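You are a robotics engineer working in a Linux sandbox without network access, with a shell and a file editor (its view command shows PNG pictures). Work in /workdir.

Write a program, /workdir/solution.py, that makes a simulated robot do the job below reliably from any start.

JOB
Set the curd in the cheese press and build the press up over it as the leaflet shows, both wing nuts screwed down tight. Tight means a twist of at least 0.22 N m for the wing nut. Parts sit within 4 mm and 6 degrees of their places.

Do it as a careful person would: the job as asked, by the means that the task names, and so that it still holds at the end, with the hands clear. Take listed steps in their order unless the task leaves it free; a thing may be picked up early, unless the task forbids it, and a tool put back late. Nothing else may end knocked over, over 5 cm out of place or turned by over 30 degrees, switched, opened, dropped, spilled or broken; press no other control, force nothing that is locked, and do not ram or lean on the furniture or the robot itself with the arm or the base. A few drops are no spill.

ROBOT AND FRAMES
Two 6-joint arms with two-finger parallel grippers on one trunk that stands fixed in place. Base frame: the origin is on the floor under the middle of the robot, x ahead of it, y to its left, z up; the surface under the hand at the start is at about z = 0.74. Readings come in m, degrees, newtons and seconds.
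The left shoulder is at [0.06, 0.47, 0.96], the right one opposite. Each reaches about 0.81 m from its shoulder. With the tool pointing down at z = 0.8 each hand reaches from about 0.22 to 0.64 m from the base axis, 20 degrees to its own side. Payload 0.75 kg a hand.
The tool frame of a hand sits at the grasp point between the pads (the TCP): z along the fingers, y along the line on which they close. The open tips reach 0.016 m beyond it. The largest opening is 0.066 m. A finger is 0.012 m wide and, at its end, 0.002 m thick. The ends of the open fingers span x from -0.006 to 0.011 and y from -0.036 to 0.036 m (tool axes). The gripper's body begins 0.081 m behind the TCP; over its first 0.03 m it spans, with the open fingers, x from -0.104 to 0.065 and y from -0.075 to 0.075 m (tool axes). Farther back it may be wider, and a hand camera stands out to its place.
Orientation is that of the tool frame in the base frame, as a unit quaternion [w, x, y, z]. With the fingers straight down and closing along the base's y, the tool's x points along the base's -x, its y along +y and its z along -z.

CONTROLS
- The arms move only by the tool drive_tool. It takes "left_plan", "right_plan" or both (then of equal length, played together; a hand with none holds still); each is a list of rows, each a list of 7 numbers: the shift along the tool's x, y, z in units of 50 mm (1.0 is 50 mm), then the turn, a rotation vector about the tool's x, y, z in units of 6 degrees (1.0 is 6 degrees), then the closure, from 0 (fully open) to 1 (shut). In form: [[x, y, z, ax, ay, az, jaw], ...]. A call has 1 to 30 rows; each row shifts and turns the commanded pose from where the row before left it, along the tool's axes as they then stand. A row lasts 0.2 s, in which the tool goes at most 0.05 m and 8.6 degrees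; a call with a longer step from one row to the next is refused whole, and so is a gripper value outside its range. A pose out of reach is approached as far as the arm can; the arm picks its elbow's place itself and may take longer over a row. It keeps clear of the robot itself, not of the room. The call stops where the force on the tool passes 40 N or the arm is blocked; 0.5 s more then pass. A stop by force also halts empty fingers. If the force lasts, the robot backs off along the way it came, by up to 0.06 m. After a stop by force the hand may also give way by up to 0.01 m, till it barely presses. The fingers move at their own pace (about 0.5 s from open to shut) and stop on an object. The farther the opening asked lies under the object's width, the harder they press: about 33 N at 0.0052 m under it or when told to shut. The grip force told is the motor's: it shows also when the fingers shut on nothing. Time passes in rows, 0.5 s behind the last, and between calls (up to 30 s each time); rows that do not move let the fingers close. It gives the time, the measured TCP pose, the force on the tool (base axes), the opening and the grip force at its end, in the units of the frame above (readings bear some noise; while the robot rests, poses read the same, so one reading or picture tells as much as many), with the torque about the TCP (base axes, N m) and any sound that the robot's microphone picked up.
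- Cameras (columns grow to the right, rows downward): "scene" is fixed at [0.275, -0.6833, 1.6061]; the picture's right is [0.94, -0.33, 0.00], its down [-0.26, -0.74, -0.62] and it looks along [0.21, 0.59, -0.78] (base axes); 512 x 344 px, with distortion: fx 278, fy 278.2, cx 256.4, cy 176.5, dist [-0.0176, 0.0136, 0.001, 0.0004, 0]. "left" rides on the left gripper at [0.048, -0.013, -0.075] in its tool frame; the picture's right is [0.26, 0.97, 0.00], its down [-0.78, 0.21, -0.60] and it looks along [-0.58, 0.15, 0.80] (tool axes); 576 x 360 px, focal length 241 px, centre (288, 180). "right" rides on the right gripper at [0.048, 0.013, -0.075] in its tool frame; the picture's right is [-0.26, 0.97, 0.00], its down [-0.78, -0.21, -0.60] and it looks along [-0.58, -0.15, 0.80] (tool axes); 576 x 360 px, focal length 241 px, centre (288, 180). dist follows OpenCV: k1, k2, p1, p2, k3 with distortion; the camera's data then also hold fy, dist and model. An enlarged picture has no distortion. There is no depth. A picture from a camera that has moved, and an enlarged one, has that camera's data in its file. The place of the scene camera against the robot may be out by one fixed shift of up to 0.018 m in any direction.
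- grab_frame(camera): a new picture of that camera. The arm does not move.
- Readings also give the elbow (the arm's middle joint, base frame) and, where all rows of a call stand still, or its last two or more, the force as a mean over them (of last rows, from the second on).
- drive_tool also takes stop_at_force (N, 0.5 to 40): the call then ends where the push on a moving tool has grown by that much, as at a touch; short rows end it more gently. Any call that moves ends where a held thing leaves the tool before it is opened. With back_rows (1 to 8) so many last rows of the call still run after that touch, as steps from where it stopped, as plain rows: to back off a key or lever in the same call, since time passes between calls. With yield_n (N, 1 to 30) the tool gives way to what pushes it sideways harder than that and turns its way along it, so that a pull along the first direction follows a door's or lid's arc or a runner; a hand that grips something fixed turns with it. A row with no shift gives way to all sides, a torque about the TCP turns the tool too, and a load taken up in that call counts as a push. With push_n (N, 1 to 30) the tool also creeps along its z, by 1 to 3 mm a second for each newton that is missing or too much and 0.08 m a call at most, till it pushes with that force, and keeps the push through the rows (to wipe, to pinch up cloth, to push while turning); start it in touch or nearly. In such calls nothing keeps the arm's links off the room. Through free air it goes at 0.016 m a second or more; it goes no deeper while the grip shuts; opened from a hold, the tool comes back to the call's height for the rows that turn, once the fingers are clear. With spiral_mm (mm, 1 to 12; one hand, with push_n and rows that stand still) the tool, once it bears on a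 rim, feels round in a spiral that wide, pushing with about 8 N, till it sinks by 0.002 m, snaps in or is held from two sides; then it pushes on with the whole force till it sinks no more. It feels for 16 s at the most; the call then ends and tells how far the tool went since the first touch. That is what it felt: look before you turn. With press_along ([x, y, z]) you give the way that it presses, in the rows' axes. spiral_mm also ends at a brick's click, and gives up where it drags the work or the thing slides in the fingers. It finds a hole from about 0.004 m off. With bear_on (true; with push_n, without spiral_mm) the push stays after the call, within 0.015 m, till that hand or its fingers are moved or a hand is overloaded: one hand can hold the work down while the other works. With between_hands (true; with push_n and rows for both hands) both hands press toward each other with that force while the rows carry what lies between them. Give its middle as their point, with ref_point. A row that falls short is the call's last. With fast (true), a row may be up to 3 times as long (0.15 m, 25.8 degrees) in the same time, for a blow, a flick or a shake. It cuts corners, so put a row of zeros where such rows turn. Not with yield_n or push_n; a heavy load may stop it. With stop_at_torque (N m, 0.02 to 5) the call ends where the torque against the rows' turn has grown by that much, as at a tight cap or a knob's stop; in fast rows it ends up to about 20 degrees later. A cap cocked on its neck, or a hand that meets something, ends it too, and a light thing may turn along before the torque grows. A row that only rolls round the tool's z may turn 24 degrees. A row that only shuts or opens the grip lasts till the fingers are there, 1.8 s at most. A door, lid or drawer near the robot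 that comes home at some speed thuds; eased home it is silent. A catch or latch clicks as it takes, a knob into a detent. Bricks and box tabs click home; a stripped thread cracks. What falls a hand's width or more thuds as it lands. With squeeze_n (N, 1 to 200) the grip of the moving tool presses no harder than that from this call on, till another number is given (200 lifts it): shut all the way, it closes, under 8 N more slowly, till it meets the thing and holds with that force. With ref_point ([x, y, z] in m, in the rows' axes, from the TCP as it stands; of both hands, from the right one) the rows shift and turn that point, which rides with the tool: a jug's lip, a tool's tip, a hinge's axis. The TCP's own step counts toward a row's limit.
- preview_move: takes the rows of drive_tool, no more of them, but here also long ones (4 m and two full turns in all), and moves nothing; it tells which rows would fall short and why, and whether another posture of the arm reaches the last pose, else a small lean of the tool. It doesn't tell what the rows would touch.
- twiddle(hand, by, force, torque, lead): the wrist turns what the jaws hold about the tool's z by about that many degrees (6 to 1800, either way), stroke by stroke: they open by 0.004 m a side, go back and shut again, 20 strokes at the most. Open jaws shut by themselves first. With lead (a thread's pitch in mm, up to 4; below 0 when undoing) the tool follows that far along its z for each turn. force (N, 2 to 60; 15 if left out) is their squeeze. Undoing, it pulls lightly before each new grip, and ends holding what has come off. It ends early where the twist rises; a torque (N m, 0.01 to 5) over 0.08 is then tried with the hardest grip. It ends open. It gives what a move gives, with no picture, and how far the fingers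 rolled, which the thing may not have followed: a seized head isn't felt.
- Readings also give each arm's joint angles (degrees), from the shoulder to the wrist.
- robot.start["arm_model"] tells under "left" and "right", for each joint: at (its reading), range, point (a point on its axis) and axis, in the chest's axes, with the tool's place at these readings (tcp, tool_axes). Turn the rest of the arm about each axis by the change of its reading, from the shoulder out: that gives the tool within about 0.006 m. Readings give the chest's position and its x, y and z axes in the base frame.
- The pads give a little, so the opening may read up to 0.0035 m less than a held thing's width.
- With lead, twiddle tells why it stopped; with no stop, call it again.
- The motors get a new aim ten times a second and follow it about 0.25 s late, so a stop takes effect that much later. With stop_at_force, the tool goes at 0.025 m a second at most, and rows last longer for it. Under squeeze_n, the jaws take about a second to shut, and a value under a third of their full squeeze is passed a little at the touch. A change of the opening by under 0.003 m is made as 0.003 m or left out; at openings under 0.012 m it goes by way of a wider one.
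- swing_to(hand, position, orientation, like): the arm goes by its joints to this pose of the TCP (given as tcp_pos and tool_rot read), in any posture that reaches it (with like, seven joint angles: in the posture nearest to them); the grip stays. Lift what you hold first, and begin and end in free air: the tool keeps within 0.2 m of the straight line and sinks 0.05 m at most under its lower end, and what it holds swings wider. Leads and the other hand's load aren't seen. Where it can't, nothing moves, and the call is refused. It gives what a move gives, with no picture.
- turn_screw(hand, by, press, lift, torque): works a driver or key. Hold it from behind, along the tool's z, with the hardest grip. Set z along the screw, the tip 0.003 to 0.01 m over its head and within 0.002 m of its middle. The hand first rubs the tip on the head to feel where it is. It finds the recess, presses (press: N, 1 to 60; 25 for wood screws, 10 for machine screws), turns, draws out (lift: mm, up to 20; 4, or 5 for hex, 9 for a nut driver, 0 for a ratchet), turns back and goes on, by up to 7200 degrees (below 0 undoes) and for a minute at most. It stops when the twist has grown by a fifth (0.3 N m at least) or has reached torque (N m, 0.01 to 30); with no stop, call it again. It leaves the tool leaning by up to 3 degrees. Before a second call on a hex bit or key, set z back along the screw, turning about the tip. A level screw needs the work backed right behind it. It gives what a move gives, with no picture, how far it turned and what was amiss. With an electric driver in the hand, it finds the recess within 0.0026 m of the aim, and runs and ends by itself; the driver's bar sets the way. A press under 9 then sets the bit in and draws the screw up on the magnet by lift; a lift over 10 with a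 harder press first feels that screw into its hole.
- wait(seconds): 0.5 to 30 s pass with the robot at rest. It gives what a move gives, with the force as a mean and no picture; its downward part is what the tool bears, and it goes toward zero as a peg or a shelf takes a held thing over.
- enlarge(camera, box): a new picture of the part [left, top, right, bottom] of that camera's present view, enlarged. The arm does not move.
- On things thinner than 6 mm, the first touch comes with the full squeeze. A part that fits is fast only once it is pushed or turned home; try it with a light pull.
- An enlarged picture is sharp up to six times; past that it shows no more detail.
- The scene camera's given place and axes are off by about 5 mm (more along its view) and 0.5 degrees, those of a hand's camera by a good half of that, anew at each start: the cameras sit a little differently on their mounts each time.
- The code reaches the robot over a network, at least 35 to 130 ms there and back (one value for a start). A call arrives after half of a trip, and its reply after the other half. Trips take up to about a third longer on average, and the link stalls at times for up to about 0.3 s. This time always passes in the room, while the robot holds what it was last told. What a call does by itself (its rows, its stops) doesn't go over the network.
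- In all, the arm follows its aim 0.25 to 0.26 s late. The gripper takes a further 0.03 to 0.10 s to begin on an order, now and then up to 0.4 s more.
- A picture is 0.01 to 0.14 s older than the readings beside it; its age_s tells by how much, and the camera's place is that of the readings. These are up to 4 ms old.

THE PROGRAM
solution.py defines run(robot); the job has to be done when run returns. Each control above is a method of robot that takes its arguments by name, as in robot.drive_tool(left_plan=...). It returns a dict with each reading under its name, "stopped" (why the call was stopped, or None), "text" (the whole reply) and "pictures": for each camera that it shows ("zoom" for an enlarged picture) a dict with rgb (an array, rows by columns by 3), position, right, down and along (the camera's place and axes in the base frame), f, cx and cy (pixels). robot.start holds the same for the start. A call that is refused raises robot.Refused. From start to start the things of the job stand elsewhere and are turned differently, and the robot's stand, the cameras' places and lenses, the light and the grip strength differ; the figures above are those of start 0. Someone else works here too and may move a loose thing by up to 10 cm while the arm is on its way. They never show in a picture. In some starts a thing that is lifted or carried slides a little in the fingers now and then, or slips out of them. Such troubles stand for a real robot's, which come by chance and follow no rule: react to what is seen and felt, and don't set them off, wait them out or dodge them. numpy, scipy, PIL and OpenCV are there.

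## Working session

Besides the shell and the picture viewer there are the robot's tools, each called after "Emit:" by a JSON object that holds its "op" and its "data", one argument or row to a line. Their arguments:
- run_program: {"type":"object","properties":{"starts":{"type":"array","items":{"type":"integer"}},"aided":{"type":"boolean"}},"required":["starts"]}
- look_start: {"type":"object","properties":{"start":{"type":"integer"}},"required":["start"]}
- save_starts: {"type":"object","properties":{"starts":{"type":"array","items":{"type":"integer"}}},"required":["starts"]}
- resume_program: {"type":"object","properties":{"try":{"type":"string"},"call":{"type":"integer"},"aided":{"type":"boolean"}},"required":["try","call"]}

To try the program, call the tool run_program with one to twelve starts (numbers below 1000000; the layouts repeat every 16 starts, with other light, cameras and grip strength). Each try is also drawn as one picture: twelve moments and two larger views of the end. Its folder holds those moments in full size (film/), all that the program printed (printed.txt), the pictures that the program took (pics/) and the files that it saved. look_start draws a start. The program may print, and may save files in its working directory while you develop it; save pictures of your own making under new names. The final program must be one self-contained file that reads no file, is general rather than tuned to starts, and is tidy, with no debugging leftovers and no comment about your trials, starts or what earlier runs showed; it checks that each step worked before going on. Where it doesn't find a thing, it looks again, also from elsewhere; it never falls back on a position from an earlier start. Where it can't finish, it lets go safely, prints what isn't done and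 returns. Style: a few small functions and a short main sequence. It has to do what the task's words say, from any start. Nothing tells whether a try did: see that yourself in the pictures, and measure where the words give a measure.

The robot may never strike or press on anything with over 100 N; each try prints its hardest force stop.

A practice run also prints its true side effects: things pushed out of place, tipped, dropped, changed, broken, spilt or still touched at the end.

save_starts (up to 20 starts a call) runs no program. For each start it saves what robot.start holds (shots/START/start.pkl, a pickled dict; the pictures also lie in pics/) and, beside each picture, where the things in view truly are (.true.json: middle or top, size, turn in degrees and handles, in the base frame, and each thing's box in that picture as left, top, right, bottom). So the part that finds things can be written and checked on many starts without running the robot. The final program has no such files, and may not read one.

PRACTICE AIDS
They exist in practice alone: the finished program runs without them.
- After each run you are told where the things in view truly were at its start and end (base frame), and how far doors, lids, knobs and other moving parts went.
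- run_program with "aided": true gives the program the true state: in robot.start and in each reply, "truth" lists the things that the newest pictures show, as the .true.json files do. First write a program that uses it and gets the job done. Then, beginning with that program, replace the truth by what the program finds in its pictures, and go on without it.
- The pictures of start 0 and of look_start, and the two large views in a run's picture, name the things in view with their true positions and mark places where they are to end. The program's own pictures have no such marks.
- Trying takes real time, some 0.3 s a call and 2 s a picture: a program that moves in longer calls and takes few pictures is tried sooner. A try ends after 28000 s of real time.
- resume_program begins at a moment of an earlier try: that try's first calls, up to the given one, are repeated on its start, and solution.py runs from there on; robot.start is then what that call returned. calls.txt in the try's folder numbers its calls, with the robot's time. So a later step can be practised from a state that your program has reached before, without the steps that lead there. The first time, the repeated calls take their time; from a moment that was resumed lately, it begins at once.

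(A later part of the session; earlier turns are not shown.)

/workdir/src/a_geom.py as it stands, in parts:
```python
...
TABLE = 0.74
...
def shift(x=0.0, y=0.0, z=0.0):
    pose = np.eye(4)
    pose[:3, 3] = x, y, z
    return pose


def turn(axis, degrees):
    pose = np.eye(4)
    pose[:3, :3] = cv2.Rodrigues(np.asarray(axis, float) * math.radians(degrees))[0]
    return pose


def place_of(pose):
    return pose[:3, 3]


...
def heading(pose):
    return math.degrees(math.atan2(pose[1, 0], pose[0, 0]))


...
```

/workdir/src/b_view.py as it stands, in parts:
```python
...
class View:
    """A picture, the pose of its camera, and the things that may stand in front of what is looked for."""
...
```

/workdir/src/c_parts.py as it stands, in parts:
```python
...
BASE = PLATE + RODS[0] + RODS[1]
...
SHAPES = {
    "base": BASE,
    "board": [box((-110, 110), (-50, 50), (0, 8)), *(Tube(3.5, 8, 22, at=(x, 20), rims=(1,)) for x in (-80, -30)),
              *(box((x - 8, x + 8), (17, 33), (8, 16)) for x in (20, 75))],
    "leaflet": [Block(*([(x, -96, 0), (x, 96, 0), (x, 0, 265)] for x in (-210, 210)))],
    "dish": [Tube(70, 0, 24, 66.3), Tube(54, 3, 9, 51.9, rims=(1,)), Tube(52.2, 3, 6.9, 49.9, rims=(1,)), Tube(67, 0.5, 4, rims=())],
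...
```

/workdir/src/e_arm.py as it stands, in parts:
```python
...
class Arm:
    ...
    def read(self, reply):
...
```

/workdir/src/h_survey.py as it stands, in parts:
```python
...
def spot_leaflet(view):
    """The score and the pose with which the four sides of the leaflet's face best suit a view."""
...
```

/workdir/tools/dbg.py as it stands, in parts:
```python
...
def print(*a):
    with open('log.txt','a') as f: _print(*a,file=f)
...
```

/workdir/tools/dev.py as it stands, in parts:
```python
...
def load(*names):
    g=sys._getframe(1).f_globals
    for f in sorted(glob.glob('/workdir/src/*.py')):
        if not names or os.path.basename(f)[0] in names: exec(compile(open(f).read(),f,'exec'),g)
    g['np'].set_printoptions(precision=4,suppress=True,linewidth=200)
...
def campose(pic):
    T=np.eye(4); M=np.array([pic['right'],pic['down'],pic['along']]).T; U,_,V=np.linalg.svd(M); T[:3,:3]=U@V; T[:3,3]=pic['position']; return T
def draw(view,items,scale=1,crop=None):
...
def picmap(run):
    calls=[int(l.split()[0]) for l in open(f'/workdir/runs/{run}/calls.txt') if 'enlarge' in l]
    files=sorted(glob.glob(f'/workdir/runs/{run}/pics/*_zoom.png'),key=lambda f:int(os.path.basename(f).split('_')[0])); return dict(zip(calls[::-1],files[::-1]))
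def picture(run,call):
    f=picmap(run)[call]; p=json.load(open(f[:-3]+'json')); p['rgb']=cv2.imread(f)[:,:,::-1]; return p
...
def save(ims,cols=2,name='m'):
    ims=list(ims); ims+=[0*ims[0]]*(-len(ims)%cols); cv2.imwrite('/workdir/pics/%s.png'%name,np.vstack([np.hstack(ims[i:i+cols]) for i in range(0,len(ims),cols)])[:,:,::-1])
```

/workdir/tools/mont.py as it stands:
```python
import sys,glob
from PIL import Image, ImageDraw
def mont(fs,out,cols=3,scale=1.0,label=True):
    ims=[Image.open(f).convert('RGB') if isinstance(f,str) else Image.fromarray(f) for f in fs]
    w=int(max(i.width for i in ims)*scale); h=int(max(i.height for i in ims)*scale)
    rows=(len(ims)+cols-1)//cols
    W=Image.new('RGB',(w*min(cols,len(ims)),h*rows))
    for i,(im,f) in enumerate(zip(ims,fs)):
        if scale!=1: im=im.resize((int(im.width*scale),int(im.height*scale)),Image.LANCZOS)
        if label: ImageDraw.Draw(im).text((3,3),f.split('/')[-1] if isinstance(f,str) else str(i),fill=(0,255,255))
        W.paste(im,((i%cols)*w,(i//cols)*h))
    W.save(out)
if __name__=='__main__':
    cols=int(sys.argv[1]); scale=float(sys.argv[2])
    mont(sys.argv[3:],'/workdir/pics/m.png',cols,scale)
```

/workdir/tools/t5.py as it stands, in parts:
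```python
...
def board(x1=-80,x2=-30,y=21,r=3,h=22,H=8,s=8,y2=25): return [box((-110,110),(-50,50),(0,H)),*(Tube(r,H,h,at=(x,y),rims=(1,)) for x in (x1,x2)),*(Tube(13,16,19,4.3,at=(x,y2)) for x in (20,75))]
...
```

```bash
cd /workdir; grep -nE "spring match|PLAN spring|examined spring" runs/031_start14/log.txt | head -30; grep -nE "spring match|PLAN spring|examined spring" runs/031_start3/log.txt | head -30; python3 - <<'E'
import json,glob
t=json.load(open(glob.glob('/workdir/shots/13/pics/*scene.true.json')[0]))
for x in (t if isinstance(t,list) else t.get('things',t)): print(x)
E
```

```text
41:  o20 spring match 0.30 step [-0.22  0.92  1.16  1.83 -3.32 -0.09] call 151
42:  examined spring True [264. 510.  26.] tilt 4 yaw -0 moved [-0.  1.  1.] call 151
44:  o22 spring match 0.52 step [ 1.   -0.31 -0.61 -0.48 -1.34  0.02] call 155
45:  examined spring True [258. 103.  -0.] tilt 1 yaw 0 moved [ 1.  0. -0.] call 155
211:PLAN spring [264. 510.  26.] tilt 4 yaw -0 left lean 0 [ 4.  0. 37.] final call 495
212:  o126 spring match 0.00 step [ 0.22 -0.14 -0.    0.    0.    0.02] call 498
221:  o130 spring match 0.47 step [ 1.59  1.53 -1.54  2.1  -0.6   0.02] call 554
222:  examined spring True [258. -14.  -1.] tilt 1 yaw 0 moved [ 2.  2. -2.] call 554
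224:PLAN spring [258. 103.  -0.] tilt 1 yaw 0 left lean 10 [ 5.  0. 36.] final call 554
225:  o131 spring match 0.55 step [-0.68  0.54 -0.1  -0.09  0.07 -0.06] call 558
226:  o132 spring match 0.55 step [ 0.33 -0.54 -0.2  -0.07 -0.07  0.  ] call 561
227:  o133 spring match 0.62 step [ 0.42 -0.2  -0.73 -0.7  -2.32  0.08] call 568
229:  o136 spring match 0.63 step [ 0.17  0.2  -0.06  0.41 -0.4   0.  ] call 574
231:  o137 spring match 0.65 step [ 0.04  0.03 -0.02  0.08 -0.05  0.  ] call 577
233:  o138 spring match 0.64 step [-0.   -0.06 -0.01 -0.08 -0.    0.  ] call 579
235:  o139 spring match 0.66 step [ 0.01 -0.03 -0.02 -0.05  0.01  0.  ] call 581
237:  o140 spring match 0.64 step [ 0.05 -0.06 -0.04 -0.07 -0.12  0.  ] call 583
239:  o141 spring match 0.62 step [ 0.44 -0.22 -0.03 -0.73 -1.04  0.03] call 585
241:  o142 spring match 0.66 step [ 0.25 -0.1   0.01 -0.25 -0.41  0.01] call 587
243:  o143 spring match 0.66 step [0.05 0.   0.01 0.02 0.08 0.  ] call 589
245:  o144 spring match 0.62 step [ 0.01 -0.02 -0.01 -0.02  0.03 -0.  ] call 591
248:  o148 spring match 0.47 step [-0.47  0.55  0.14  0.5  -0.29 -0.  ] call 599
251:PLAN spring [258. -14.  -1.] tilt 1 yaw 0 left lean 10 [ 2.  0. 38.] final call 600
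252:  o149 spring match 0.54 step [-0.23 -0.59 -0.1  -0.02  0.07  0.04] call 603
253:  o150 spring match 0.59 step [ 0.14 -0.91 -0.23 -0.15  0.12  0.03] call 605
254:  o151 spring match 0.54 step [ 0.76 -0.41 -0.26 -1.1  -1.39 -0.01] call 611
256:  o154 spring match 0.61 step [ 0.78 -0.35 -1.45  0.12  0.41  0.  ] call 617
258:  o155 spring match 0.63 step [ 0.3  -0.1   0.09 -0.36 -0.4   0.01] call 620
260:  o156 spring match 0.65 step [-0.01  0.04  0.1   0.14  0.08 -0.  ] call 622
262:  o157 spring match 0.65 step [-0.04  0.    0.05 -0.06  0.15  0.  ] call 625
41:  o20 spring match 0.46 step [-2.74  0.29 -0.58  1.85  2.47  0.01] call 160
42:  examined spring True [239.  42.  -1.] tilt 4 yaw 0 moved [-3.  0. -1.] call 160
44:  o22 spring match 0.16 step [ 2.8  -1.8   0.01  0.39  2.46 -1.79] call 167
45:  examined spring True [ 591. -141.    0.] tilt 2 yaw 0 moved [32. 63. -7.] call 167
149:PLAN spring [239.  42.  -1.] tilt 4 yaw 0 left lean 0 [ 4.  0. 37.] final call 368
150:  o97 spring match 0.33 step [ 1.44  0.05 -0.11  0.03 -0.02 -0.16] call 371
157:  o101 spring match 0.48 step [ 0.6  -1.13 -1.98 -0.5  -1.71  0.09] call 384
158:  examined spring True [242.  39.  -2.] tilt 2 yaw 0 moved [ 1. -1. -2.] call 384
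160:PLAN spring [242.  39.  -2.] tilt 2 yaw 0 left lean 0 [ 4.  0. 37.] final call 384
161:  o102 spring match 0.49 step [ 0.25 -0.04 -0.1  -0.   -0.02  0.05] call 387
162:  o103 spring match 0.44 step [ 0.52  0.16 -0.04  0.11 -0.07  0.27] call 389
163:  o104 spring match 0.53 step [ 0.19 -0.05  0.58  0.    0.26  0.04] call 396
165:  o107 spring match 0.57 step [ 0.02  0.25 -0.07 -0.24 -0.05  0.05] call 402
167:  o108 spring match 0.56 step [ 0.13 -0.01  0.06 -0.    0.1   0.02] call 407
169:  o109 spring match 0.58 step [-0.02  0.04 -0.04  0.13  0.06 -0.  ] call 409
171:  o110 spring match 0.55 step [-0.03  0.33 -0.06  0.55  0.1   0.02] call 411
173:  o111 spring match 0.59 step [ 0.04  0.2  -0.06  0.21 -0.02  0.02] call 413
175:  o112 spring match 0.57 step [ 0.06 -0.28  0.01 -0.53 -0.16 -0.01] call 415
177:  o113 spring match 0.59 step [-0.04  0.26 -0.07  0.49  0.17  0.02] call 417
179:  o114 spring match 0.58 step [ 0.07 -0.    0.   -0.   -0.08  0.  ] call 419
181:  o115 spring match 0.55 step [ 0.1  -0.08  0.05 -0.06 -0.13 -0.  ] call 422
183:  o116 spring match 0.57 step [ 0.08 -0.08 -0.03 -0.18 -0.22 -0.  ] call 424
185:  o117 spring match 0.62 step [ 0.37 -0.15  0.08 -0.3  -0.67  0.01] call 427
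187:  o118 spring match 0.60 step [ 0.28 -0.11  0.06 -0.35 -0.56  0.02] call 429
189:  o119 spring match 0.58 step [ 0.92 -0.59  0.23 -1.18 -1.57  0.05] call 432
191:  o120 spring match 0.58 step [ 0.13  0.11  0.01  0.16 -0.23  0.02] call 434
193:  o121 spring match 0.58 step [ 0.37 -0.15  0.01 -0.44 -0.78  0.04] call 437
195:  o122 spring match 0.61 step [ 0.08 -0.11 -0.04 -0.17 -0.27 -0.  ] call 439
197:  o123 spring match 0.61 step [ 0.14 -0.08 -0.01 -0.23 -0.3   0.02] call 442
199:  o124 spring match 0.57 step [ 0.06 -0.   -0.02 -0.09 -0.09  0.01] call 444
{'name': 'press base', 'centre': [0.382, -0.022, 0.857], 'size': [0.26, 0.17, 0.233], 'yaw': 92.0, 'tilt': 0, 'foot_top_z': [0.74, 0.973], 'box': [284, 88, 353, 197]}
{'name': 'whey dish', 'centre': [0.314, 0.249, 0.752], 'size': [0.14, 0.14, 0.024], 'yaw': -97.0, 'tilt': 0, 'foot_top_z': [0.74, 0.764], 'box': [290, 207, 343, 254]}
{'name': 'curd hoop', 'centre': [0.643, 0.228, 0.777], 'size': [0.098, 0.098, 0.075], 'yaw': 32.0, 'tilt': 0, 'foot_top_z': [0.74, 0.815], 'box': [195, 163, 231, 205]}
{'name': 'round follower', 'centre': [0.645, 0.44, 0.756], 'size': [0.089, 0.089, 0.032], 'yaw': -75.0, 'tilt': 0, 'foot_top_z': [0.74, 0.772], 'box': [158, 229, 193, 260]}
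{'name': 'pusher block', 'centre': [0.329, 0.476, 0.762], 'size': [0.044, 0.042, 0.045], 'yaw': -19.0, 'tilt': 0, 'foot_top_z': [0.74, 0.785], 'box': [273, 286, 293, 313]}
{'name': 'cross bar', 'centre': [0.329, -0.331, 0.749], 'size': [0.236, 0.034, 0.018], 'yaw': -79.0, 'tilt': 0, 'foot_top_z': [0.74, 0.758], 'box': [349, 98, 359, 137]}
{'name': 'coil spring', 'centre': [0.511, 0.032, 0.76], 'size': [0.018, 0.018, 0.04], 'yaw': 87.0, 'tilt': 0, 'foot_top_z': [0.74, 0.78], 'box': [275, 153, 280, 165]}
{'name': 'coil spring', 'centre': [0.445, -0.331, 0.757], 'size': [0.018, 0.018, 0.04], 'yaw': -43.0, 'tilt': 62, 'foot_top_z': [0.737, 0.776], 'box': [321, 105, 331, 111]}
{'name': 'cross bar', 'centre': [0.409, -0.3, 0.749], 'size': [0.236, 0.034, 0.018], 'yaw': -92.0, 'tilt': 0, 'foot_top_z': [0.74, 0.758], 'box': [322, 98, 345, 135]}
{'name': 'brass washer', 'centre': [0.54, -0.305, 0.757], 'size': [0.026, 0.026, 0.003], 'yaw': -90.0, 'tilt': 0, 'foot_top_z': [0.756, 0.759], 'box': [298, 104, 304, 108]}
{'name': 'brass washer', 'centre': [0.54, -0.36, 0.757], 'size': [0.026, 0.026, 0.003], 'yaw': -90.0, 'tilt': 0, 'foot_top_z': [0.756, 0.759], 'box': [303, 97, 308, 101]}
{'name': 'wing nut', 'centre': [0.573, 0.04, 0.748], 'size': [0.041, 0.017, 0.021], 'yaw': -146.0, 'tilt': 90, 'foot_top_z': [0.74, 0.757], 'box': [254, 154, 266, 162]}
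{'name': 'press parts board', 'centre': [0.515, -0.285, 0.751], 'size': [0.22, 0.1, 0.022], 'yaw': -90.0, 'tilt': 0, 'foot_top_z': [0.74, 0.762], 'box': [284, 96, 325, 131]}
```

```bash
cd /workdir; cat > /tmp/a.py <<'E'
import sys; sys.path.insert(0,'/workdir/tools')
from dev import *
ims=[picture('031_start14',c)['rgb'] for c in (561,574,603,617)]+[picture('031_start3',c)['rgb'] for c in (389,402)]
print([i.shape for i in ims])
save(ims,2)
E
python3 /tmp/a.py
```

```text
[(360, 576, 3), (360, 576, 3), (360, 576, 3), (360, 576, 3), (360, 576, 3), (360, 576, 3)]
```

View /workdir/pics/m.png

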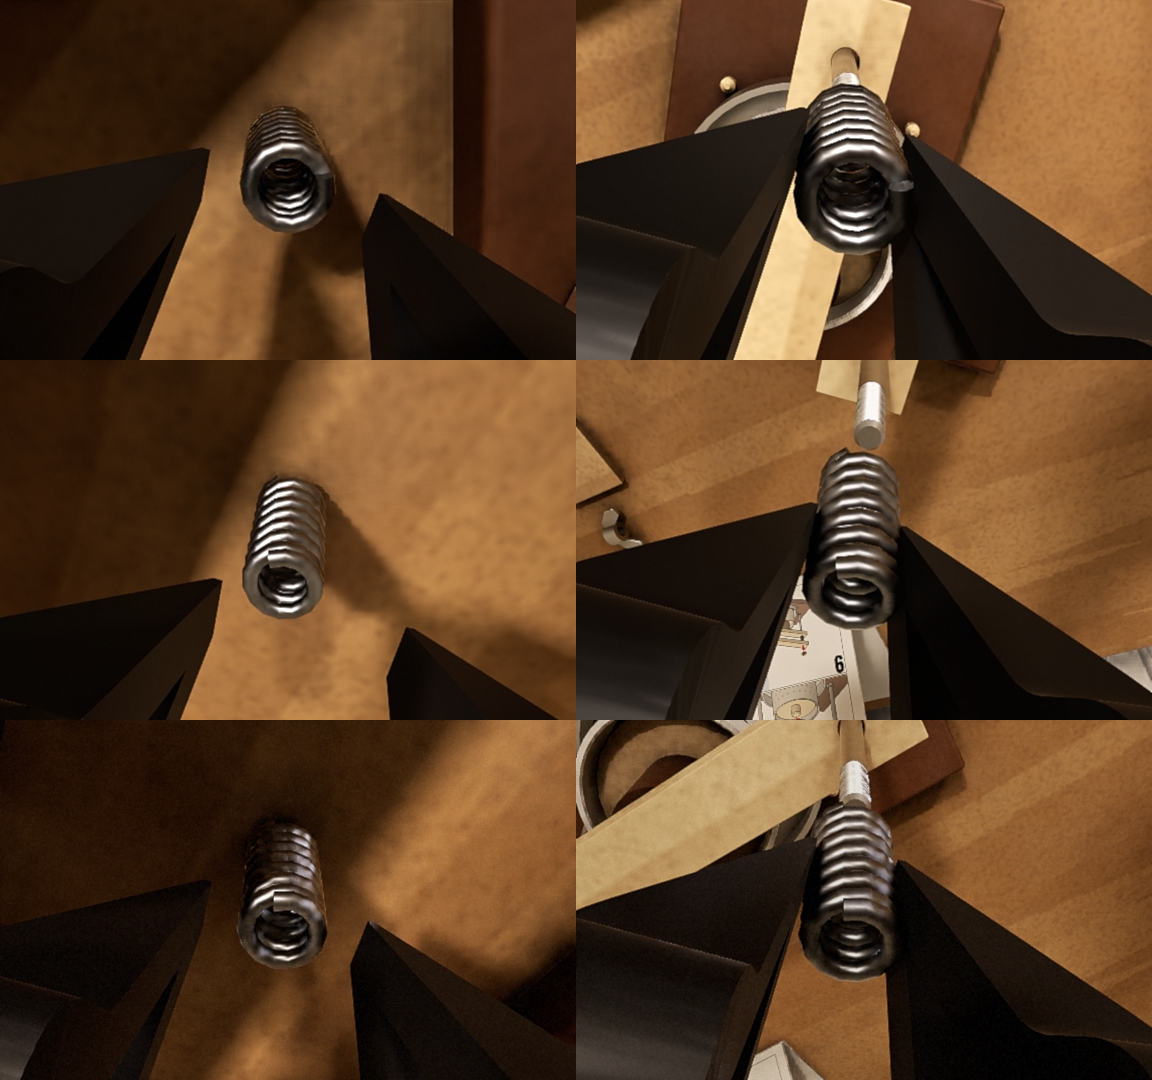

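```bash
cd /workdir; python3 - <<'E'
import json,glob,numpy as np
for s in range(16):
    T={}
    for f in glob.glob(f'/workdir/shots/{s}/pics/*.true.json'):
        t=json.load(open(f))
        for x in (t if isinstance(t,list) else t.get('things',t)): T[(x['name'],tuple(x['centre']))]=x
    b=[x for x in T.values() if 'board' in x['name']]
    out=[]
    for x in T.values():
        k=x['name'].split()[-1]
        if k in('nut','spring','washer','block') or x['tilt']>2 or x['foot_top_z'][0]>.742:
            rel=''
            if b:
                a=np.radians(b[0]['yaw']); d=(np.array(x['centre'])-b[0]['centre'])[:2]; l=np.array([[np.cos(a),np.sin(a)],[-np.sin(a),np.cos(a)]])@d*1e3
                if abs(l[0])<135 and abs(l[1])<75: rel=' B(%d,%d)'%tuple(l)
            out.append('%s t%d z%d%s'%(k,x['tilt'],round(x['foot_top_z'][0]*1e3-740),rel))
    print(s,'|',', '.join(sorted(out)))
E
head -40 tools/h4.py; head -30 tools/h6.py
```

```text
0 | block t0 z0, nut t90 z0, nut t90 z0, spring t0 z0, spring t0 z0, washer t0 z16 B(20,25), washer t0 z16 B(75,24)
1 | block t0 z0, nut t90 z0, nut t90 z8 B(-48,-36), spring t0 z0, spring t0 z0, washer t0 z16 B(19,25), washer t0 z16 B(74,24)
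2 | block t0 z0, nut t123 z-5 B(66,-64), nut t90 z0, spring t0 z0, spring t0 z0, washer t0 z16 B(20,25), washer t0 z16 B(75,25)
3 | block t0 z0, nut t90 z0, nut t90 z0 B(-33,66), spring t0 z0, spring t0 z0, washer t0 z16 B(20,23), washer t0 z16 B(75,23)
4 | block t0 z0, nut t90 z0, nut t90 z0, spring t0 z0, spring t0 z0, washer t0 z16 B(19,25), washer t0 z16 B(74,25)
5 | block t0 z0, nut t90 z0, nut t90 z8 B(-95,46), spring t0 z0, spring t0 z0, washer t0 z16 B(20,24), washer t0 z16 B(75,24)
6 | block t0 z0, nut t90 z0, nut t90 z0, spring t0 z8 B(94,-46), washer t0 z16 B(20,24), washer t0 z16 B(75,24)
7 | block t0 z0, nut t90 z0, spring t0 z0, spring t0 z0, washer t0 z16 B(19,24), washer t0 z16 B(74,24)
8 | block t0 z0, nut t90 z0, nut t90 z8 B(8,-27), spring t0 z0, spring t0 z0, washer t0 z16 B(19,24), washer t0 z16 B(74,24)
9 | block t0 z0, nut t90 z-6 B(122,-59), nut t90 z8 B(18,-27), spring t0 z0, spring t0 z0, washer t0 z16 B(20,25), washer t0 z16 B(75,25)
10 | block t0 z0, nut t90 z0, nut t90 z0, spring t0 z0, spring t0 z0, washer t0 z16 B(20,24), washer t0 z16 B(75,25)
11 | block t0 z0, nut t90 z0, nut t90 z0, spring t0 z0, washer t0 z16 B(20,24), washer t0 z16 B(75,25)
12 | block t0 z0, nut t90 z0, nut t90 z0, spring t0 z0, washer t0 z16 B(20,24), washer t0 z16 B(75,24)
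13 | block t0 z0, nut t90 z0, spring t0 z0, spring t62 z-3 B(46,-70), washer t0 z16 B(20,25), washer t0 z16 B(75,25)
14 | block t0 z0, nut t90 z-6 B(7,-56), nut t90 z0, spring t0 z0, spring t0 z0, washer t0 z16 B(20,24), washer t0 z16 B(75,24)
15 | block t0 z0, nut t90 z-6 B(125,12), nut t90 z8 B(16,-44), spring t0 z0, spring t0 z0, washer t0 z16 B(20,25), washer t0 z16 B(75,25)
# held parts: overlays + robustness of look_at_load
from dev import *
load()
ims=[]; W={'dish':.003,'hoop':.003,'follower':.019,'block':.042,'bar':.033,'spring':.017,'washer':.025,'nut':.04}; rng=np.random.default_rng(1); tot=[]
for f in sorted(glob.glob('runs/028_start[156]/ck*mouth*'),key=lambda f:int(f.split('mouth')[1][:-4])):
    run=f.split('/')[1]; b,c=bench_of(globals(),f); arm=[a for a in b.arms if a.load][0]; t=arm.load[0]
    v,_=view_at(globals(),b,run,c['call'],arm.side,arm.opening); look=lambda *a:v
    old=t.pose; res=[]
    for k in range(4):
        t.pose=old; s=look_at_load(b,arm,1.5,(0,-10,10)); res.append((s,t.pose))
    s,P=best(res)[0]; errs=[]; t0=time.time()
    pads=arm.pose@shift(.0037,0,.012)
    for k in range(8):
        t.pose=shift(0,0,rng.choice([0,0,.004,.007]))@pads@nudged(np.eye(4),rng.normal(size=6)*[.001,.0003,.001,.7,4,.7])@inverse(pads)@P
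        q=look_at_load(b,arm,1.5,(0,-10,10)); d=step_between(P,t.pose)*U; errs.append((length(d[:2]),abs(d[2]),length(d[3:5]),q-s))
    errs=np.array(errs); tot.append(errs)
    print(run,t.kind,'m %.2f'%s,'vs run',(step_between(old,P)*U).round(1),'xy',errs[:,0].round(1),'zmax %.1f'%errs[:,1].max(),'%.1fs'%((time.time()-t0)/8),flush=True)
    ims.append(draw(v.of(t),[(t.solids,P)],1))
print(np.mean(np.concatenate(tot)[:,0]>.7)); save(ims[:12],3); save(ims[12:],3,'m2')
# survey benchmark on saved tiles
from dev import *
load()
import re
for run in sys.argv[1].split(','):
    log=open(f'runs/{run}/log.txt').read(); n=int(run.split('start')[1])%16
    c0=int(re.findall(r'calibrated right.*call (\d+)',log)[0]); c1=int(re.findall(r'examined board.*call (\d+)',log)[0])
    b,c=bench_of(globals(),sorted(glob.glob(f'runs/{run}/ck*step0*'))[0]); allthings=b.things; b.things=[t for t in allthings if t.kind in('base','leaflet')]
    calls=sorted(k for k in picmap(run) if c0<k<=c1)[2:20]
    views=[view_at(globals(),b,run,k,None,.066)[0] for k in calls]
    T={}
    for f in glob.glob(f'shots/{n}/pics/*.true.json'):
        d=json.load(open(f)); d=d if isinstance(d,list) else d.get('things',d)
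        for t in d: T[tuple(t['centre'])]=t['name'].split()[-1]
    bt=[np.array(k) for k,v in T.items() if v=='base'][0]; d=(bt-place_of(b.base.pose))*[1,1,0]
    t0=time.time(); m=Mosaic(views,TABLE_TOP,2*MM); print(run,'mosaic %.0fs'%(time.time()-t0))
    for kind in COUNTS:
        t0=time.time()
        if kind in sys.argv[2].split(','):
            r=pick_out(m,kind,b.things,14)
            err=lambda t:min([length((middle_of(t)+d-k)[:2])*1e3 for k,v in T.items() if v==kind]+[999])
            print(' ',kind,' '.join('%.2f%s'%(s,'*%.0f'%tilt(t.pose) if err(t)<9 else '') for s,t in r),'%.0fs'%(time.time()-t0),flush=True)
        for t in allthings:
            if t.kind==kind and kind not in('spring',):
                b.things.append(t)
                for v in views: v.screens.append(t)
```

```bash
cd /workdir; for s in 8 13 7 0 2; do echo == $s; grep -E "picked (nut|spring)|examined (nut|spring)" runs/031_start$s/log.txt | head -16 | cut -c1-190; done
```

```text
== 8
  o0 picked spring ['0.48(298,124,-0)', '0.31(604,-175,0)', '0.28(214,-183,0)', '0.25(298,-605,0)', '0.23(258,-350,-0)']
  o0 picked spring ['0.53(300,124,-1)', '0.21(293,121,9)', '0.19(275,109,9)', '0.14(322,138,-0)', '0.12(308,112,-0)']
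  examined spring True [300. 123.  -2.] tilt 3 yaw 0 moved [ 2. -1. -2.] call 154
  o0 picked spring ['0.55(603,-173,-2)', '0.19(596,-127,9)', '0.18(624,-173,7)', '0.15(586,-174,-0)', '0.12(604,-184,9)']
  examined spring True [ 603. -173.   -2.] tilt 1 yaw -0 moved [-1.  1. -2.] call 159
  o0 picked nut ['0.45(490,-273,17)', '0.40(208,247,8)', '0.35(280,-317,16)', '0.33(281,-318,24)', '0.33(207,-282,8)']
  o0 picked nut ['0.61(490,-275,16)', '0.18(457,-267,17)', '0.15(487,-271,17)', '0.11(521,-304,17)', '0.10(484,-277,8)']
  examined nut True [ 490. -275.   16.] tilt 88 yaw -180 moved [-0. -1. -1.] call 163
  o0 picked nut ['0.16(217,251,8)', '0.15(198,217,34)', '0.15(208,265,8)', '0.14(210,166,0)', '0.13(211,233,-0)']
  examined nut False [208. 247.   8.] tilt 89 yaw -164 moved [0. 0. 0.] call 168
  o0 picked nut ['0.17(279,-318,16)', '0.15(211,-233,-0)', '0.10(211,-406,9)', '0.10(282,-322,8)', '0.08(241,-311,16)']
  examined nut False [ 280. -317.   16.] tilt 90 yaw 45 moved [0. 0. 0.] call 173
  o0 picked nut ['0.27(242,-329,24)', '0.26(242,-341,8)', '0.19(236,-308,24)', '0.15(246,-322,24)', '0.14(209,-289,8)']
  examined nut False [ 207. -282.    8.] tilt 90 yaw 55 moved [0. 0. 0.] call 177
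  o0 picked nut ['0.32(279,-320,24)', '0.31(280,-317,17)', '0.30(420,-369,16)', '0.28(559,-333,16)', '0.28(243,-331,9)']
  o0 picked nut ['0.23(385,-378,16)', '0.20(422,-371,8)', '0.16(409,-385,8)', '0.16(492,-385,8)', '0.09(483,-372,-0)']
== 13
  o0 picked spring ['0.36(211,540,-0)', '0.35(328,478,16)', '0.33(190,-591,0)', '0.31(211,602,-0)', '0.31(515,33,0)']
  o0 picked spring ['0.27(209,482,9)', '0.24(208,495,9)', '0.22(208,516,8)', '0.22(208,505,0)', '0.21(212,470,8)']
  examined spring False [211. 540.  -0.] tilt 2 yaw -0 moved [0. 0. 0.] call 163
  o0 picked spring ['0.05(342,441,9)', '0.05(360,474,25)', '0.05(348,492,9)', '0.03(382,464,0)', '0.03(371,477,-0)']
  examined spring False [328. 478.  16.] tilt 0 yaw -0 moved [0. 0. 0.] call 167
  o0 picked spring ['0.22(203,-621,-0)', '0.15(205,-561,-0)', '0.15(205,-545,-0)', '0.09(190,-542,0)', '0.00(201,-626,8)']
  examined spring False [ 190. -591.    0.] tilt 1 yaw -0 moved [0. 0. 0.] call 172
  o0 picked spring ['0.15(216,629,16)', '0.15(217,627,25)', '0.11(218,624,0)', '0.08(228,565,7)', '0.08(228,572,7)']
  examined spring False [211. 602.  -0.] tilt 1 yaw -0 moved [0. 0. 0.] call 177
  o0 picked spring ['0.49(513,35,-1)', '0.19(511,47,10)', '0.19(526,-4,9)', '0.13(569,33,-0)', '0.12(504,68,8)']
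  examined spring True [515.  33.  -1.] tilt 4 yaw 0 moved [ 0. -1. -1.] call 182
  o0 picked spring ['0.16(213,104,-0)', '0.12(199,149,-0)', '0.11(223,105,9)', '0.05(259,110,0)', '0.03(260,134,0)']
  examined spring False [212.  95.   0.] tilt 1 yaw 0 moved [0. 0. 0.] call 186
  o0 picked nut ['0.57(582,34,9)', '0.43(479,-407,8)', '0.42(371,-454,16)', '0.39(423,-426,16)', '0.38(371,-452,8)']
  o0 picked nut ['0.65(582,34,9)', '0.26(513,46,25)', '0.18(513,46,8)', '0.18(589,24,8)', '0.14(529,55,33)']
  examined nut True [582.  34.   9.] tilt 90 yaw 42 moved [-0.  0.  0.] call 190
== 7
  o0 picked spring ['0.33(604,-73,-1)', '0.32(488,-379,0)', '0.25(540,-331,8)', '0.25(199,-268,0)', '0.24(210,82,-0)']
  o0 picked spring ['0.53(602,-72,-1)', '0.17(597,-78,9)', '0.08(660,-73,34)', '0.05(546,-105,-0)', '0.04(562,-101,-0)']
  examined spring True [602. -72.  -1.] tilt 1 yaw -0 moved [-2.  1. -1.] call 157
  o0 picked spring ['0.39(487,-378,-1)', '0.19(519,-337,8)', '0.18(508,-355,9)', '0.14(517,-343,9)', '0.12(522,-333,-0)']
  examined spring True [ 488. -377.   -2.] tilt 2 yaw -0 moved [-0.  2. -2.] call 161
  o0 picked nut ['0.52(584,-368,8)', '0.35(493,431,8)', '0.33(299,391,33)', '0.30(491,429,16)', '0.29(196,-185,0)']
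  o0 picked nut ['0.68(585,-369,7)', '0.22(487,-354,16)', '0.19(481,-348,8)', '0.15(566,-375,0)', '0.14(508,-352,9)']
  examined nut True [ 585. -369.    7.] tilt 90 yaw -2 moved [ 0. -1. -0.] call 165
  o0 picked nut ['0.22(496,436,16)', '0.20(500,447,8)', '0.18(501,455,8)', '0.17(494,431,8)', '0.07(463,423,-0)']
  examined nut False [493. 431.   8.] tilt 89 yaw 133 moved [0. 0. 0.] call 170
  o0 picked nut ['0.07(366,346,8)', '0.05(369,343,16)', '0.05(364,351,16)', '0.04(370,349,-0)', '0.04(366,350,8)']
  examined nut False [299. 391.  33.] tilt 90 yaw 91 moved [0. 0. 0.] call 174
  o0 picked nut ['0.18(199,-176,16)', '0.16(201,-209,-0)', '0.14(206,-260,8)', '0.14(212,-228,8)', '0.12(202,-273,33)']
  examined nut False [ 196. -185.    0.] tilt 1 yaw 71 moved [0. 0. 0.] call 179
  o0 picked nut ['0.36(493,432,8)', '0.33(493,432,16)', '0.30(492,430,24)', '0.29(480,-350,8)', '0.28(484,420,24)']
  o0 picked nut ['0.24(488,425,8)', '0.20(499,440,16)', '0.18(494,436,24)', '0.18(491,428,16)', '0.16(501,459,8)']
== 0
  o0 picked spring ['0.46(549,-183,1)', '0.45(593,-306,-0)', '0.32(196,608,0)', '0.30(239,-123,-0)', '0.30(531,-429,8)']
  o0 picked spring ['0.46(549,-182,-0)', '0.17(536,-146,7)', '0.15(586,-192,7)', '0.12(561,-203,8)', '0.12(559,-198,9)']
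  examined spring True [ 550. -184.    0.] tilt 3 yaw -0 moved [ 1. -1. -1.] call 156
  o0 picked spring ['0.47(593,-307,1)', '0.16(592,-321,-0)', '0.16(592,-323,-0)', '0.13(595,-262,8)', '0.11(618,-307,7)']
  examined spring True [ 594. -304.   -0.] tilt 3 yaw 0 moved [1. 2. 0.] call 160
  o0 picked nut ['0.47(577,-27,9)', '0.38(274,282,16)', '0.37(267,-445,24)', '0.33(251,-15,8)', '0.32(255,-462,8)']
  o0 picked nut ['0.54(578,-28,10)', '0.19(575,-34,9)', '0.16(522,24,33)', '0.15(643,-107,8)', '0.15(537,26,9)']
  examined nut True [577. -28.  11.] tilt 89 yaw -24 moved [ 0. -1.  2.] call 164
  o0 picked nut ['0.20(283,222,8)', '0.15(338,313,16)', '0.10(258,364,0)', '0.08(268,249,9)', '0.07(274,231,8)']
  examined nut False [274. 282.  16.] tilt 90 yaw -60 moved [0. 0. 0.] call 169
  o0 picked nut ['0.18(255,-461,8)', '0.16(268,-447,9)', '0.13(268,-444,24)', '0.12(276,-450,8)', '0.11(250,-446,16)']
  examined nut False [ 267. -445.   24.] tilt 91 yaw -24 moved [0. 0. 0.] call 175
  o0 picked nut ['0.25(292,7,8)', '0.25(290,-13,8)', '0.16(263,-20,9)', '0.14(254,19,17)', '0.13(286,-2,0)']
  examined nut False [251. -15.   8.] tilt 90 yaw -172 moved [0. 0. 0.] call 179
  o0 picked nut ['0.20(268,-446,9)', '0.20(257,-463,16)', '0.19(269,-446,16)', '0.18(269,-446,25)', '0.17(271,-456,9)']
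  examined nut False [ 255. -462.    8.] tilt 90 yaw 125 moved [0. 0. 0.] call 183
== 2
  o0 picked spring ['0.59(226,-128,-0)', '0.28(367,462,16)', '0.26(373,-389,0)', '0.23(300,-341,23)', '0.21(269,135,25)']
  o0 picked spring ['0.50(227,-129,0)', '0.18(190,-98,7)', '0.18(231,-131,9)', '0.14(245,-147,7)', '0.13(248,-144,0)']
  examined spring True [ 227. -129.    0.] tilt 1 yaw 0 moved [ 2. -0.  0.] call 158
  o0 picked spring ['0.08(421,437,0)', '0.06(422,477,34)', '0.05(320,410,0)', '0.03(421,442,-0)', '0.02(411,459,-0)']
  examined spring False [367. 462.  16.] tilt 1 yaw -0 moved [0. 0. 0.] call 163
  o0 picked spring ['0.17(363,-405,-0)', '0.16(375,-383,-0)', '0.15(360,-410,7)', '0.09(373,-390,8)', '0.07(349,-360,-0)']
  examined spring False [ 373. -389.    0.] tilt 0 yaw -0 moved [0. 0. 0.] call 168
  o0 picked spring ['0.13(329,-374,22)', '0.13(286,-372,24)', '0.08(317,-368,16)', '0.05(331,-386,-0)', '0.03(316,-382,15)']
  examined spring False [ 300. -341.   23.] tilt 67 yaw -94 moved [0. 0. 0.] call 172
  o0 picked nut ['0.36(224,136,24)', '0.33(533,384,16)', '0.32(533,382,24)', '0.32(387,-402,17)', '0.29(332,462,8)']
  o0 picked nut ['0.17(237,131,25)', '0.15(277,132,8)', '0.15(230,133,25)', '0.15(264,132,25)', '0.12(220,139,8)']
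  examined nut False [224. 136.  24.] tilt 90 yaw -18 moved [0. 0. 0.] call 177
  o0 picked nut ['0.16(460,359,17)', '0.16(521,365,16)', '0.16(447,364,8)', '0.14(535,384,16)', '0.13(504,368,25)']
  examined nut False [533. 384.  16.] tilt 90 yaw 87 moved [0. 0. 0.] call 181
  o0 picked nut ['0.24(308,-395,24)', '0.23(339,-386,8)', '0.20(327,-399,8)', '0.20(388,-403,8)', '0.16(297,-402,8)']
  examined nut False [ 387. -402.   17.] tilt 92 yaw 73 moved [0. 0. 0.] call 186
```

```bash
cd /workdir; cat > /tmp/a.py <<'E'
import sys,re; sys.path.insert(0,'/workdir/tools')
from dev import *
for s in (8,13,2):
    run=f'031_start{s}'; log=open(f'runs/{run}/log.txt').read()
    c0=int(re.findall(r'calibrated right.*call (\d+)',log)[0]); c1=int(re.findall(r'examined board.*call (\d+)',log)[0])
    calls=sorted(k for k in picmap(run) if c0<k<=c1)[2:20]; print(calls)
    if s==13: save([cv2.resize(picture(run,c)['rgb'],None,fx=.75,fy=.75,interpolation=cv2.INTER_AREA) for c in calls[:12]],3)
E
python3 /tmp/a.py
```

```text
[73, 75, 77, 79, 81, 83, 85, 87, 89, 92, 94, 96, 98, 100, 102, 104, 106, 108]
[82, 84, 86, 88, 90, 92, 94, 96, 98, 101, 103, 105, 107, 109, 111, 113, 115, 117]Traceback (most recent call last):
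  File "/tmp/a.py", line 6, in <module>
    calls=sorted(k for k in picmap(run) if c0<k<=c1)[2:20]; print(calls)
                            ~~~~~~^^^^^
  File "/workdir/tools/dev.py", line 25, in picmap
    calls=[int(l.split()[0]) for l in open(f'/workdir/runs/{run}/calls.txt') if 'enlarge' in l]
                                      ~~~~^^^^^^^^^^^^^^^^^^^^^^^^^^^^^^^^^^
FileNotFoundError: [Errno 2] No such file or directory: '/workdir/runs/031_start2/calls.txt'
```

View /workdir/pics/m.png

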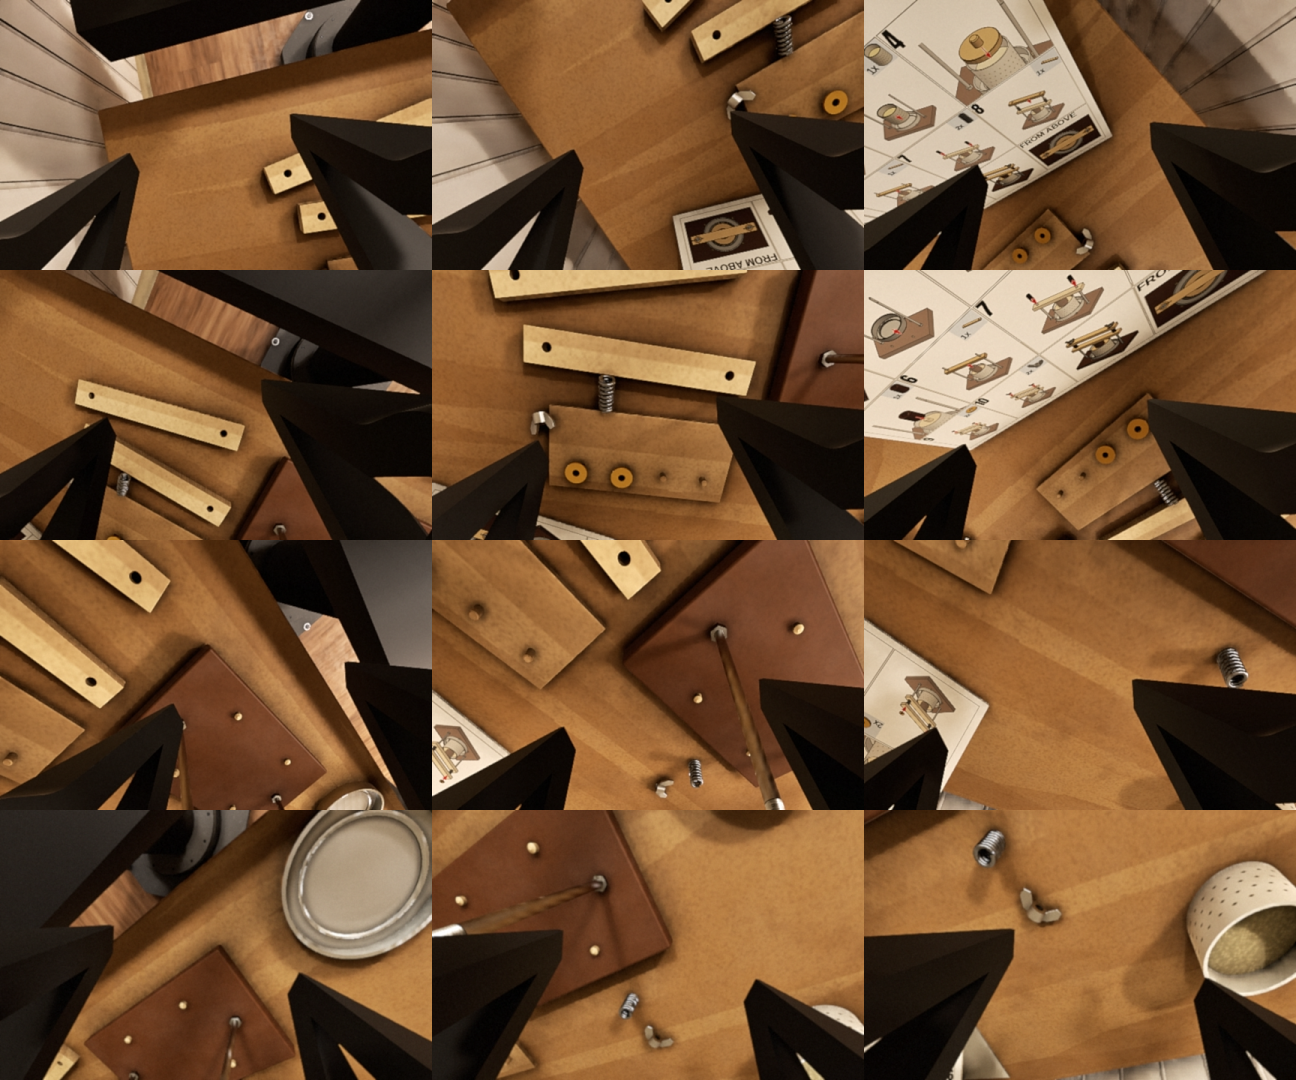

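```bash
cd /workdir; cat runs/031_start9/log.txt | head -20 | cut -c1-200; ls runs/031_start9 runs/031_start9/pics 2>/dev/null| head -20; cat shots/9/pics/*scene.json; python3 - <<'E'
import json,glob
for f in glob.glob('/workdir/shots/9/pics/*.true.json'):
    t=json.load(open(f))
    for x in (t if isinstance(t,list) else t.get('things',t)):
        if x['name'].split()[-1] in('base','leaflet'): print(f[-20:],x)
E
python3 tools/mont.py 2 1.2 shots/9/pics/*scene.png shots/15/pics/*scene.png
```

```text
  o0 picked base ['0.32(369,-95,0)', '0.25(653,-305,-0)', '0.23(631,-302,-0)', '0.23(699,-270,0)', '0.22(449,-351,-0)']
  o0 picked base ['0.50(361,-76,0)', '0.32(333,-331,0)', '0.26(663,-251,0)', '0.22(349,-275,0)', '0.22(606,-283,0)']
  o0 picked base ['0.27(627,-304,-0)', '0.21(539,-111,0)', '0.17(529,-166,0)', '0.16(547,-257,-0)', '0.15(640,-370,0)']
  o0 picked base ['0.24(667,-254,-0)', '0.23(619,-285,1)', '0.18(362,-64,0)', '0.16(558,9,-0)', '0.16(349,-321,0)']
  o0 picked base ['0.28(697,-217,0)', '0.25(528,-182,0)', '0.22(558,-31,-0)', '0.22(586,-84,0)', '0.20(629,-297,0)']
  o0 picked base ['0.23(374,-72,0)', '0.23(674,-255,0)', '0.20(560,2,-0)', '0.20(600,-55,0)', '0.13(639,-68,-0)']
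  o0 picked base ['0.23(628,-382,0)', '0.22(656,-265,0)', '0.18(603,-311,0)', '0.18(347,-87,-0)', '0.13(356,392,-0)']
TROUBLE the press's base or the leaflet is not to be found call 23 in ['run', 'take_stock', 'persist', 'find_tall_things']
  o0 picked base ['0.23(698,-271,0)', '0.23(650,-297,0)', '0.22(369,-94,0)', '0.21(714,-258,0)', '0.21(450,-345,-0)']
  o0 picked base ['0.27(358,-62,-0)', '0.21(613,-274,0)', '0.16(666,-238,-0)', '0.14(739,-212,0)', '0.13(463,-88,-0)']
  o0 picked base ['0.30(649,-315,-0)', '0.25(656,-285,0)', '0.23(635,-389,0)', '0.17(600,-341,-0)', '0.16(701,-349,0)']
  o0 picked base ['0.39(626,-281,0)', '0.28(673,-253,0)', '0.27(677,-252,-0)', '0.26(365,-79,-0)', '0.20(430,-358,0)']
  o0 picked base ['0.29(614,-316,0)', '0.28(659,-387,0)', '0.26(614,-304,0)', '0.26(595,-422,0)', '0.26(648,-331,0)']
  o0 picked base ['0.34(360,-66,-0)', '0.26(614,-262,-0)', '0.21(404,-437,0)', '0.21(407,-440,-0)', '0.20(670,-241,-0)']
  o0 picked base ['0.27(658,-273,0)', '0.24(626,-499,-0)', '0.23(670,-438,-0)', '0.23(659,-332,-0)', '0.20(704,-301,-0)']
TROUBLE the press's base or the leaflet is not to be found call 44 in ['run', 'take_stock', 'persist', 'find_tall_things']
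  o0 picked base ['0.29(370,-95,0)', '0.28(451,-344,-0)', '0.24(631,-302,-0)', '0.23(651,-297,0)', '0.22(714,-258,0)']
  o0 picked base ['0.40(635,-287,0)', '0.28(441,-364,0)', '0.27(684,-253,0)', '0.20(600,-54,0)', '0.20(382,-47,0)']
  o0 picked base ['0.24(710,-324,-1)', '0.21(668,-289,-0)', '0.19(638,-210,0)', '0.18(669,-253,0)', '0.17(678,-436,-0)']
  o0 picked base ['0.23(617,-274,0)', '0.18(675,-255,-0)', '0.15(560,11,0)', '0.15(550,-41,0)', '0.14(460,-89,0)']
runs/031_start9:
log.txt
pics
printed.txt
solution.py

runs/031_start9/pics:
000_left.json
000_left.png
000_right.json
000_right.png
000_scene.json
000_scene.png
006_scene.json
006_scene.png
007_zoom.json
007_zoom.png
010_zoom.json
010_zoom.png
014_zoom.json
{"position": [-0.2322, 0.6511, 1.8306], "right": [-0.753, -0.658, 0.0], "down": [-0.4829, 0.5526, -0.6793], "along": [0.447, -0.5115, -0.7339], "f": 457.8, "cx": 256.4, "cy": 176.5, "fy": 458.1, "dist": [-0.0176, 0.0136, 0.001, 0.0004, 0], "model": "radial", "age_s": 0.068}/000_scene.true.json {'name': 'press base', 'centre': [0.358, -0.091, 0.857], 'size': [0.26, 0.17, 0.233], 'yaw': -97.0, 'tilt': 0, 'foot_top_z': [0.74, 0.973], 'box': [240, 117, 317, 226]}
/000_scene.true.json {'name': 'leaflet', 'centre': [0.651, -0.388, 0.873], 'size': [0.42, 0.193, 0.265], 'yaw': -97.0, 'tilt': 0, 'foot_top_z': [0.74, 1.005], 'box': [199, 14, 317, 135]}
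/000_right.true.json {'name': 'press base', 'centre': [0.358, -0.091, 0.857], 'size': [0.26, 0.17, 0.233], 'yaw': -97.0, 'tilt': 0, 'foot_top_z': [0.74, 0.973], 'box': [334, 0, 576, 110]}
/000_right.true.json {'name': 'leaflet', 'centre': [0.651, -0.388, 0.873], 'size': [0.42, 0.193, 0.265], 'yaw': -97.0, 'tilt': 0, 'foot_top_z': [0.74, 1.005], 'box': [171, 171, 397, 340]}
s/000_left.true.json {'name': 'press base', 'centre': [0.358, -0.091, 0.857], 'size': [0.26, 0.17, 0.233], 'yaw': -97.0, 'tilt': 0, 'foot_top_z': [0.74, 0.973], 'box': [0, 0, 341, 230]}
s/000_left.true.json {'name': 'leaflet', 'centre': [0.651, -0.388, 0.873], 'size': [0.42, 0.193, 0.265], 'yaw': -97.0, 'tilt': 0, 'foot_top_z': [0.74, 1.005], 'box': [42, 200, 105, 250]}
```

View /workdir/pics/m.png

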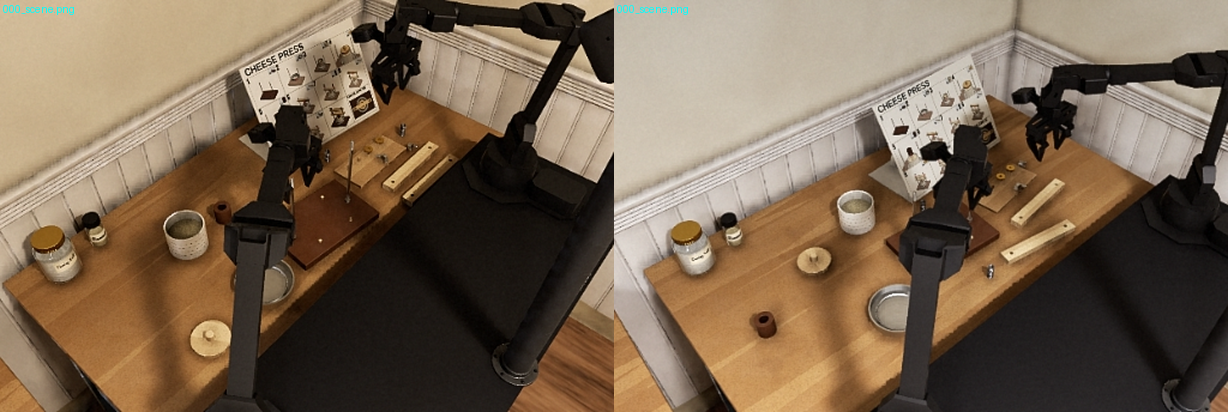

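```bash
cd /workdir; cat > /tmp/a.py <<'E'
import sys,re; sys.path.insert(0,'/workdir/tools')
from dev import *
load()
fs=sorted(glob.glob('runs/031_start9/pics/*_zoom.png'))[:6]; ims=[]
for f in fs:
    p=json.load(open(f[:-3]+'json')); p['rgb']=cv2.imread(f)[:,:,::-1]
    v=View(p,campose(p)); s,P=spot_leaflet(v); print(f[-12:],round(s,2),place_of(P),heading(P))
    T=shift(.651,-.388,TABLE)@turn(Z,-97)
    ims.append(cv2.resize(draw(v,[(SHAPES['leaflet'],P),(SHAPES['leaflet'],T),(BASE,shift(.358,-.091,TABLE)@turn(Z,-97))]),(576,360)))
save(ims,2)
E
OMP_NUM_THREADS=1 python3 /tmp/a.py
```

```text
007_zoom.png 0.3 [ 0.674 -0.392  0.74 ] -98.0
010_zoom.png 0.29 [ 0.658 -0.352  0.74 ] -88.0
014_zoom.png 0.21 [ 0.554 -0.064  0.74 ] -92.0
018_zoom.png 0.28 [ 0.642 -0.36   0.74 ] -96.00000000000001
022_zoom.png 0.19 [ 0.578 -0.008  0.74 ] -102.0
026_zoom.png 0.28 [ 0.698 -0.36   0.74 ] -82.0
```

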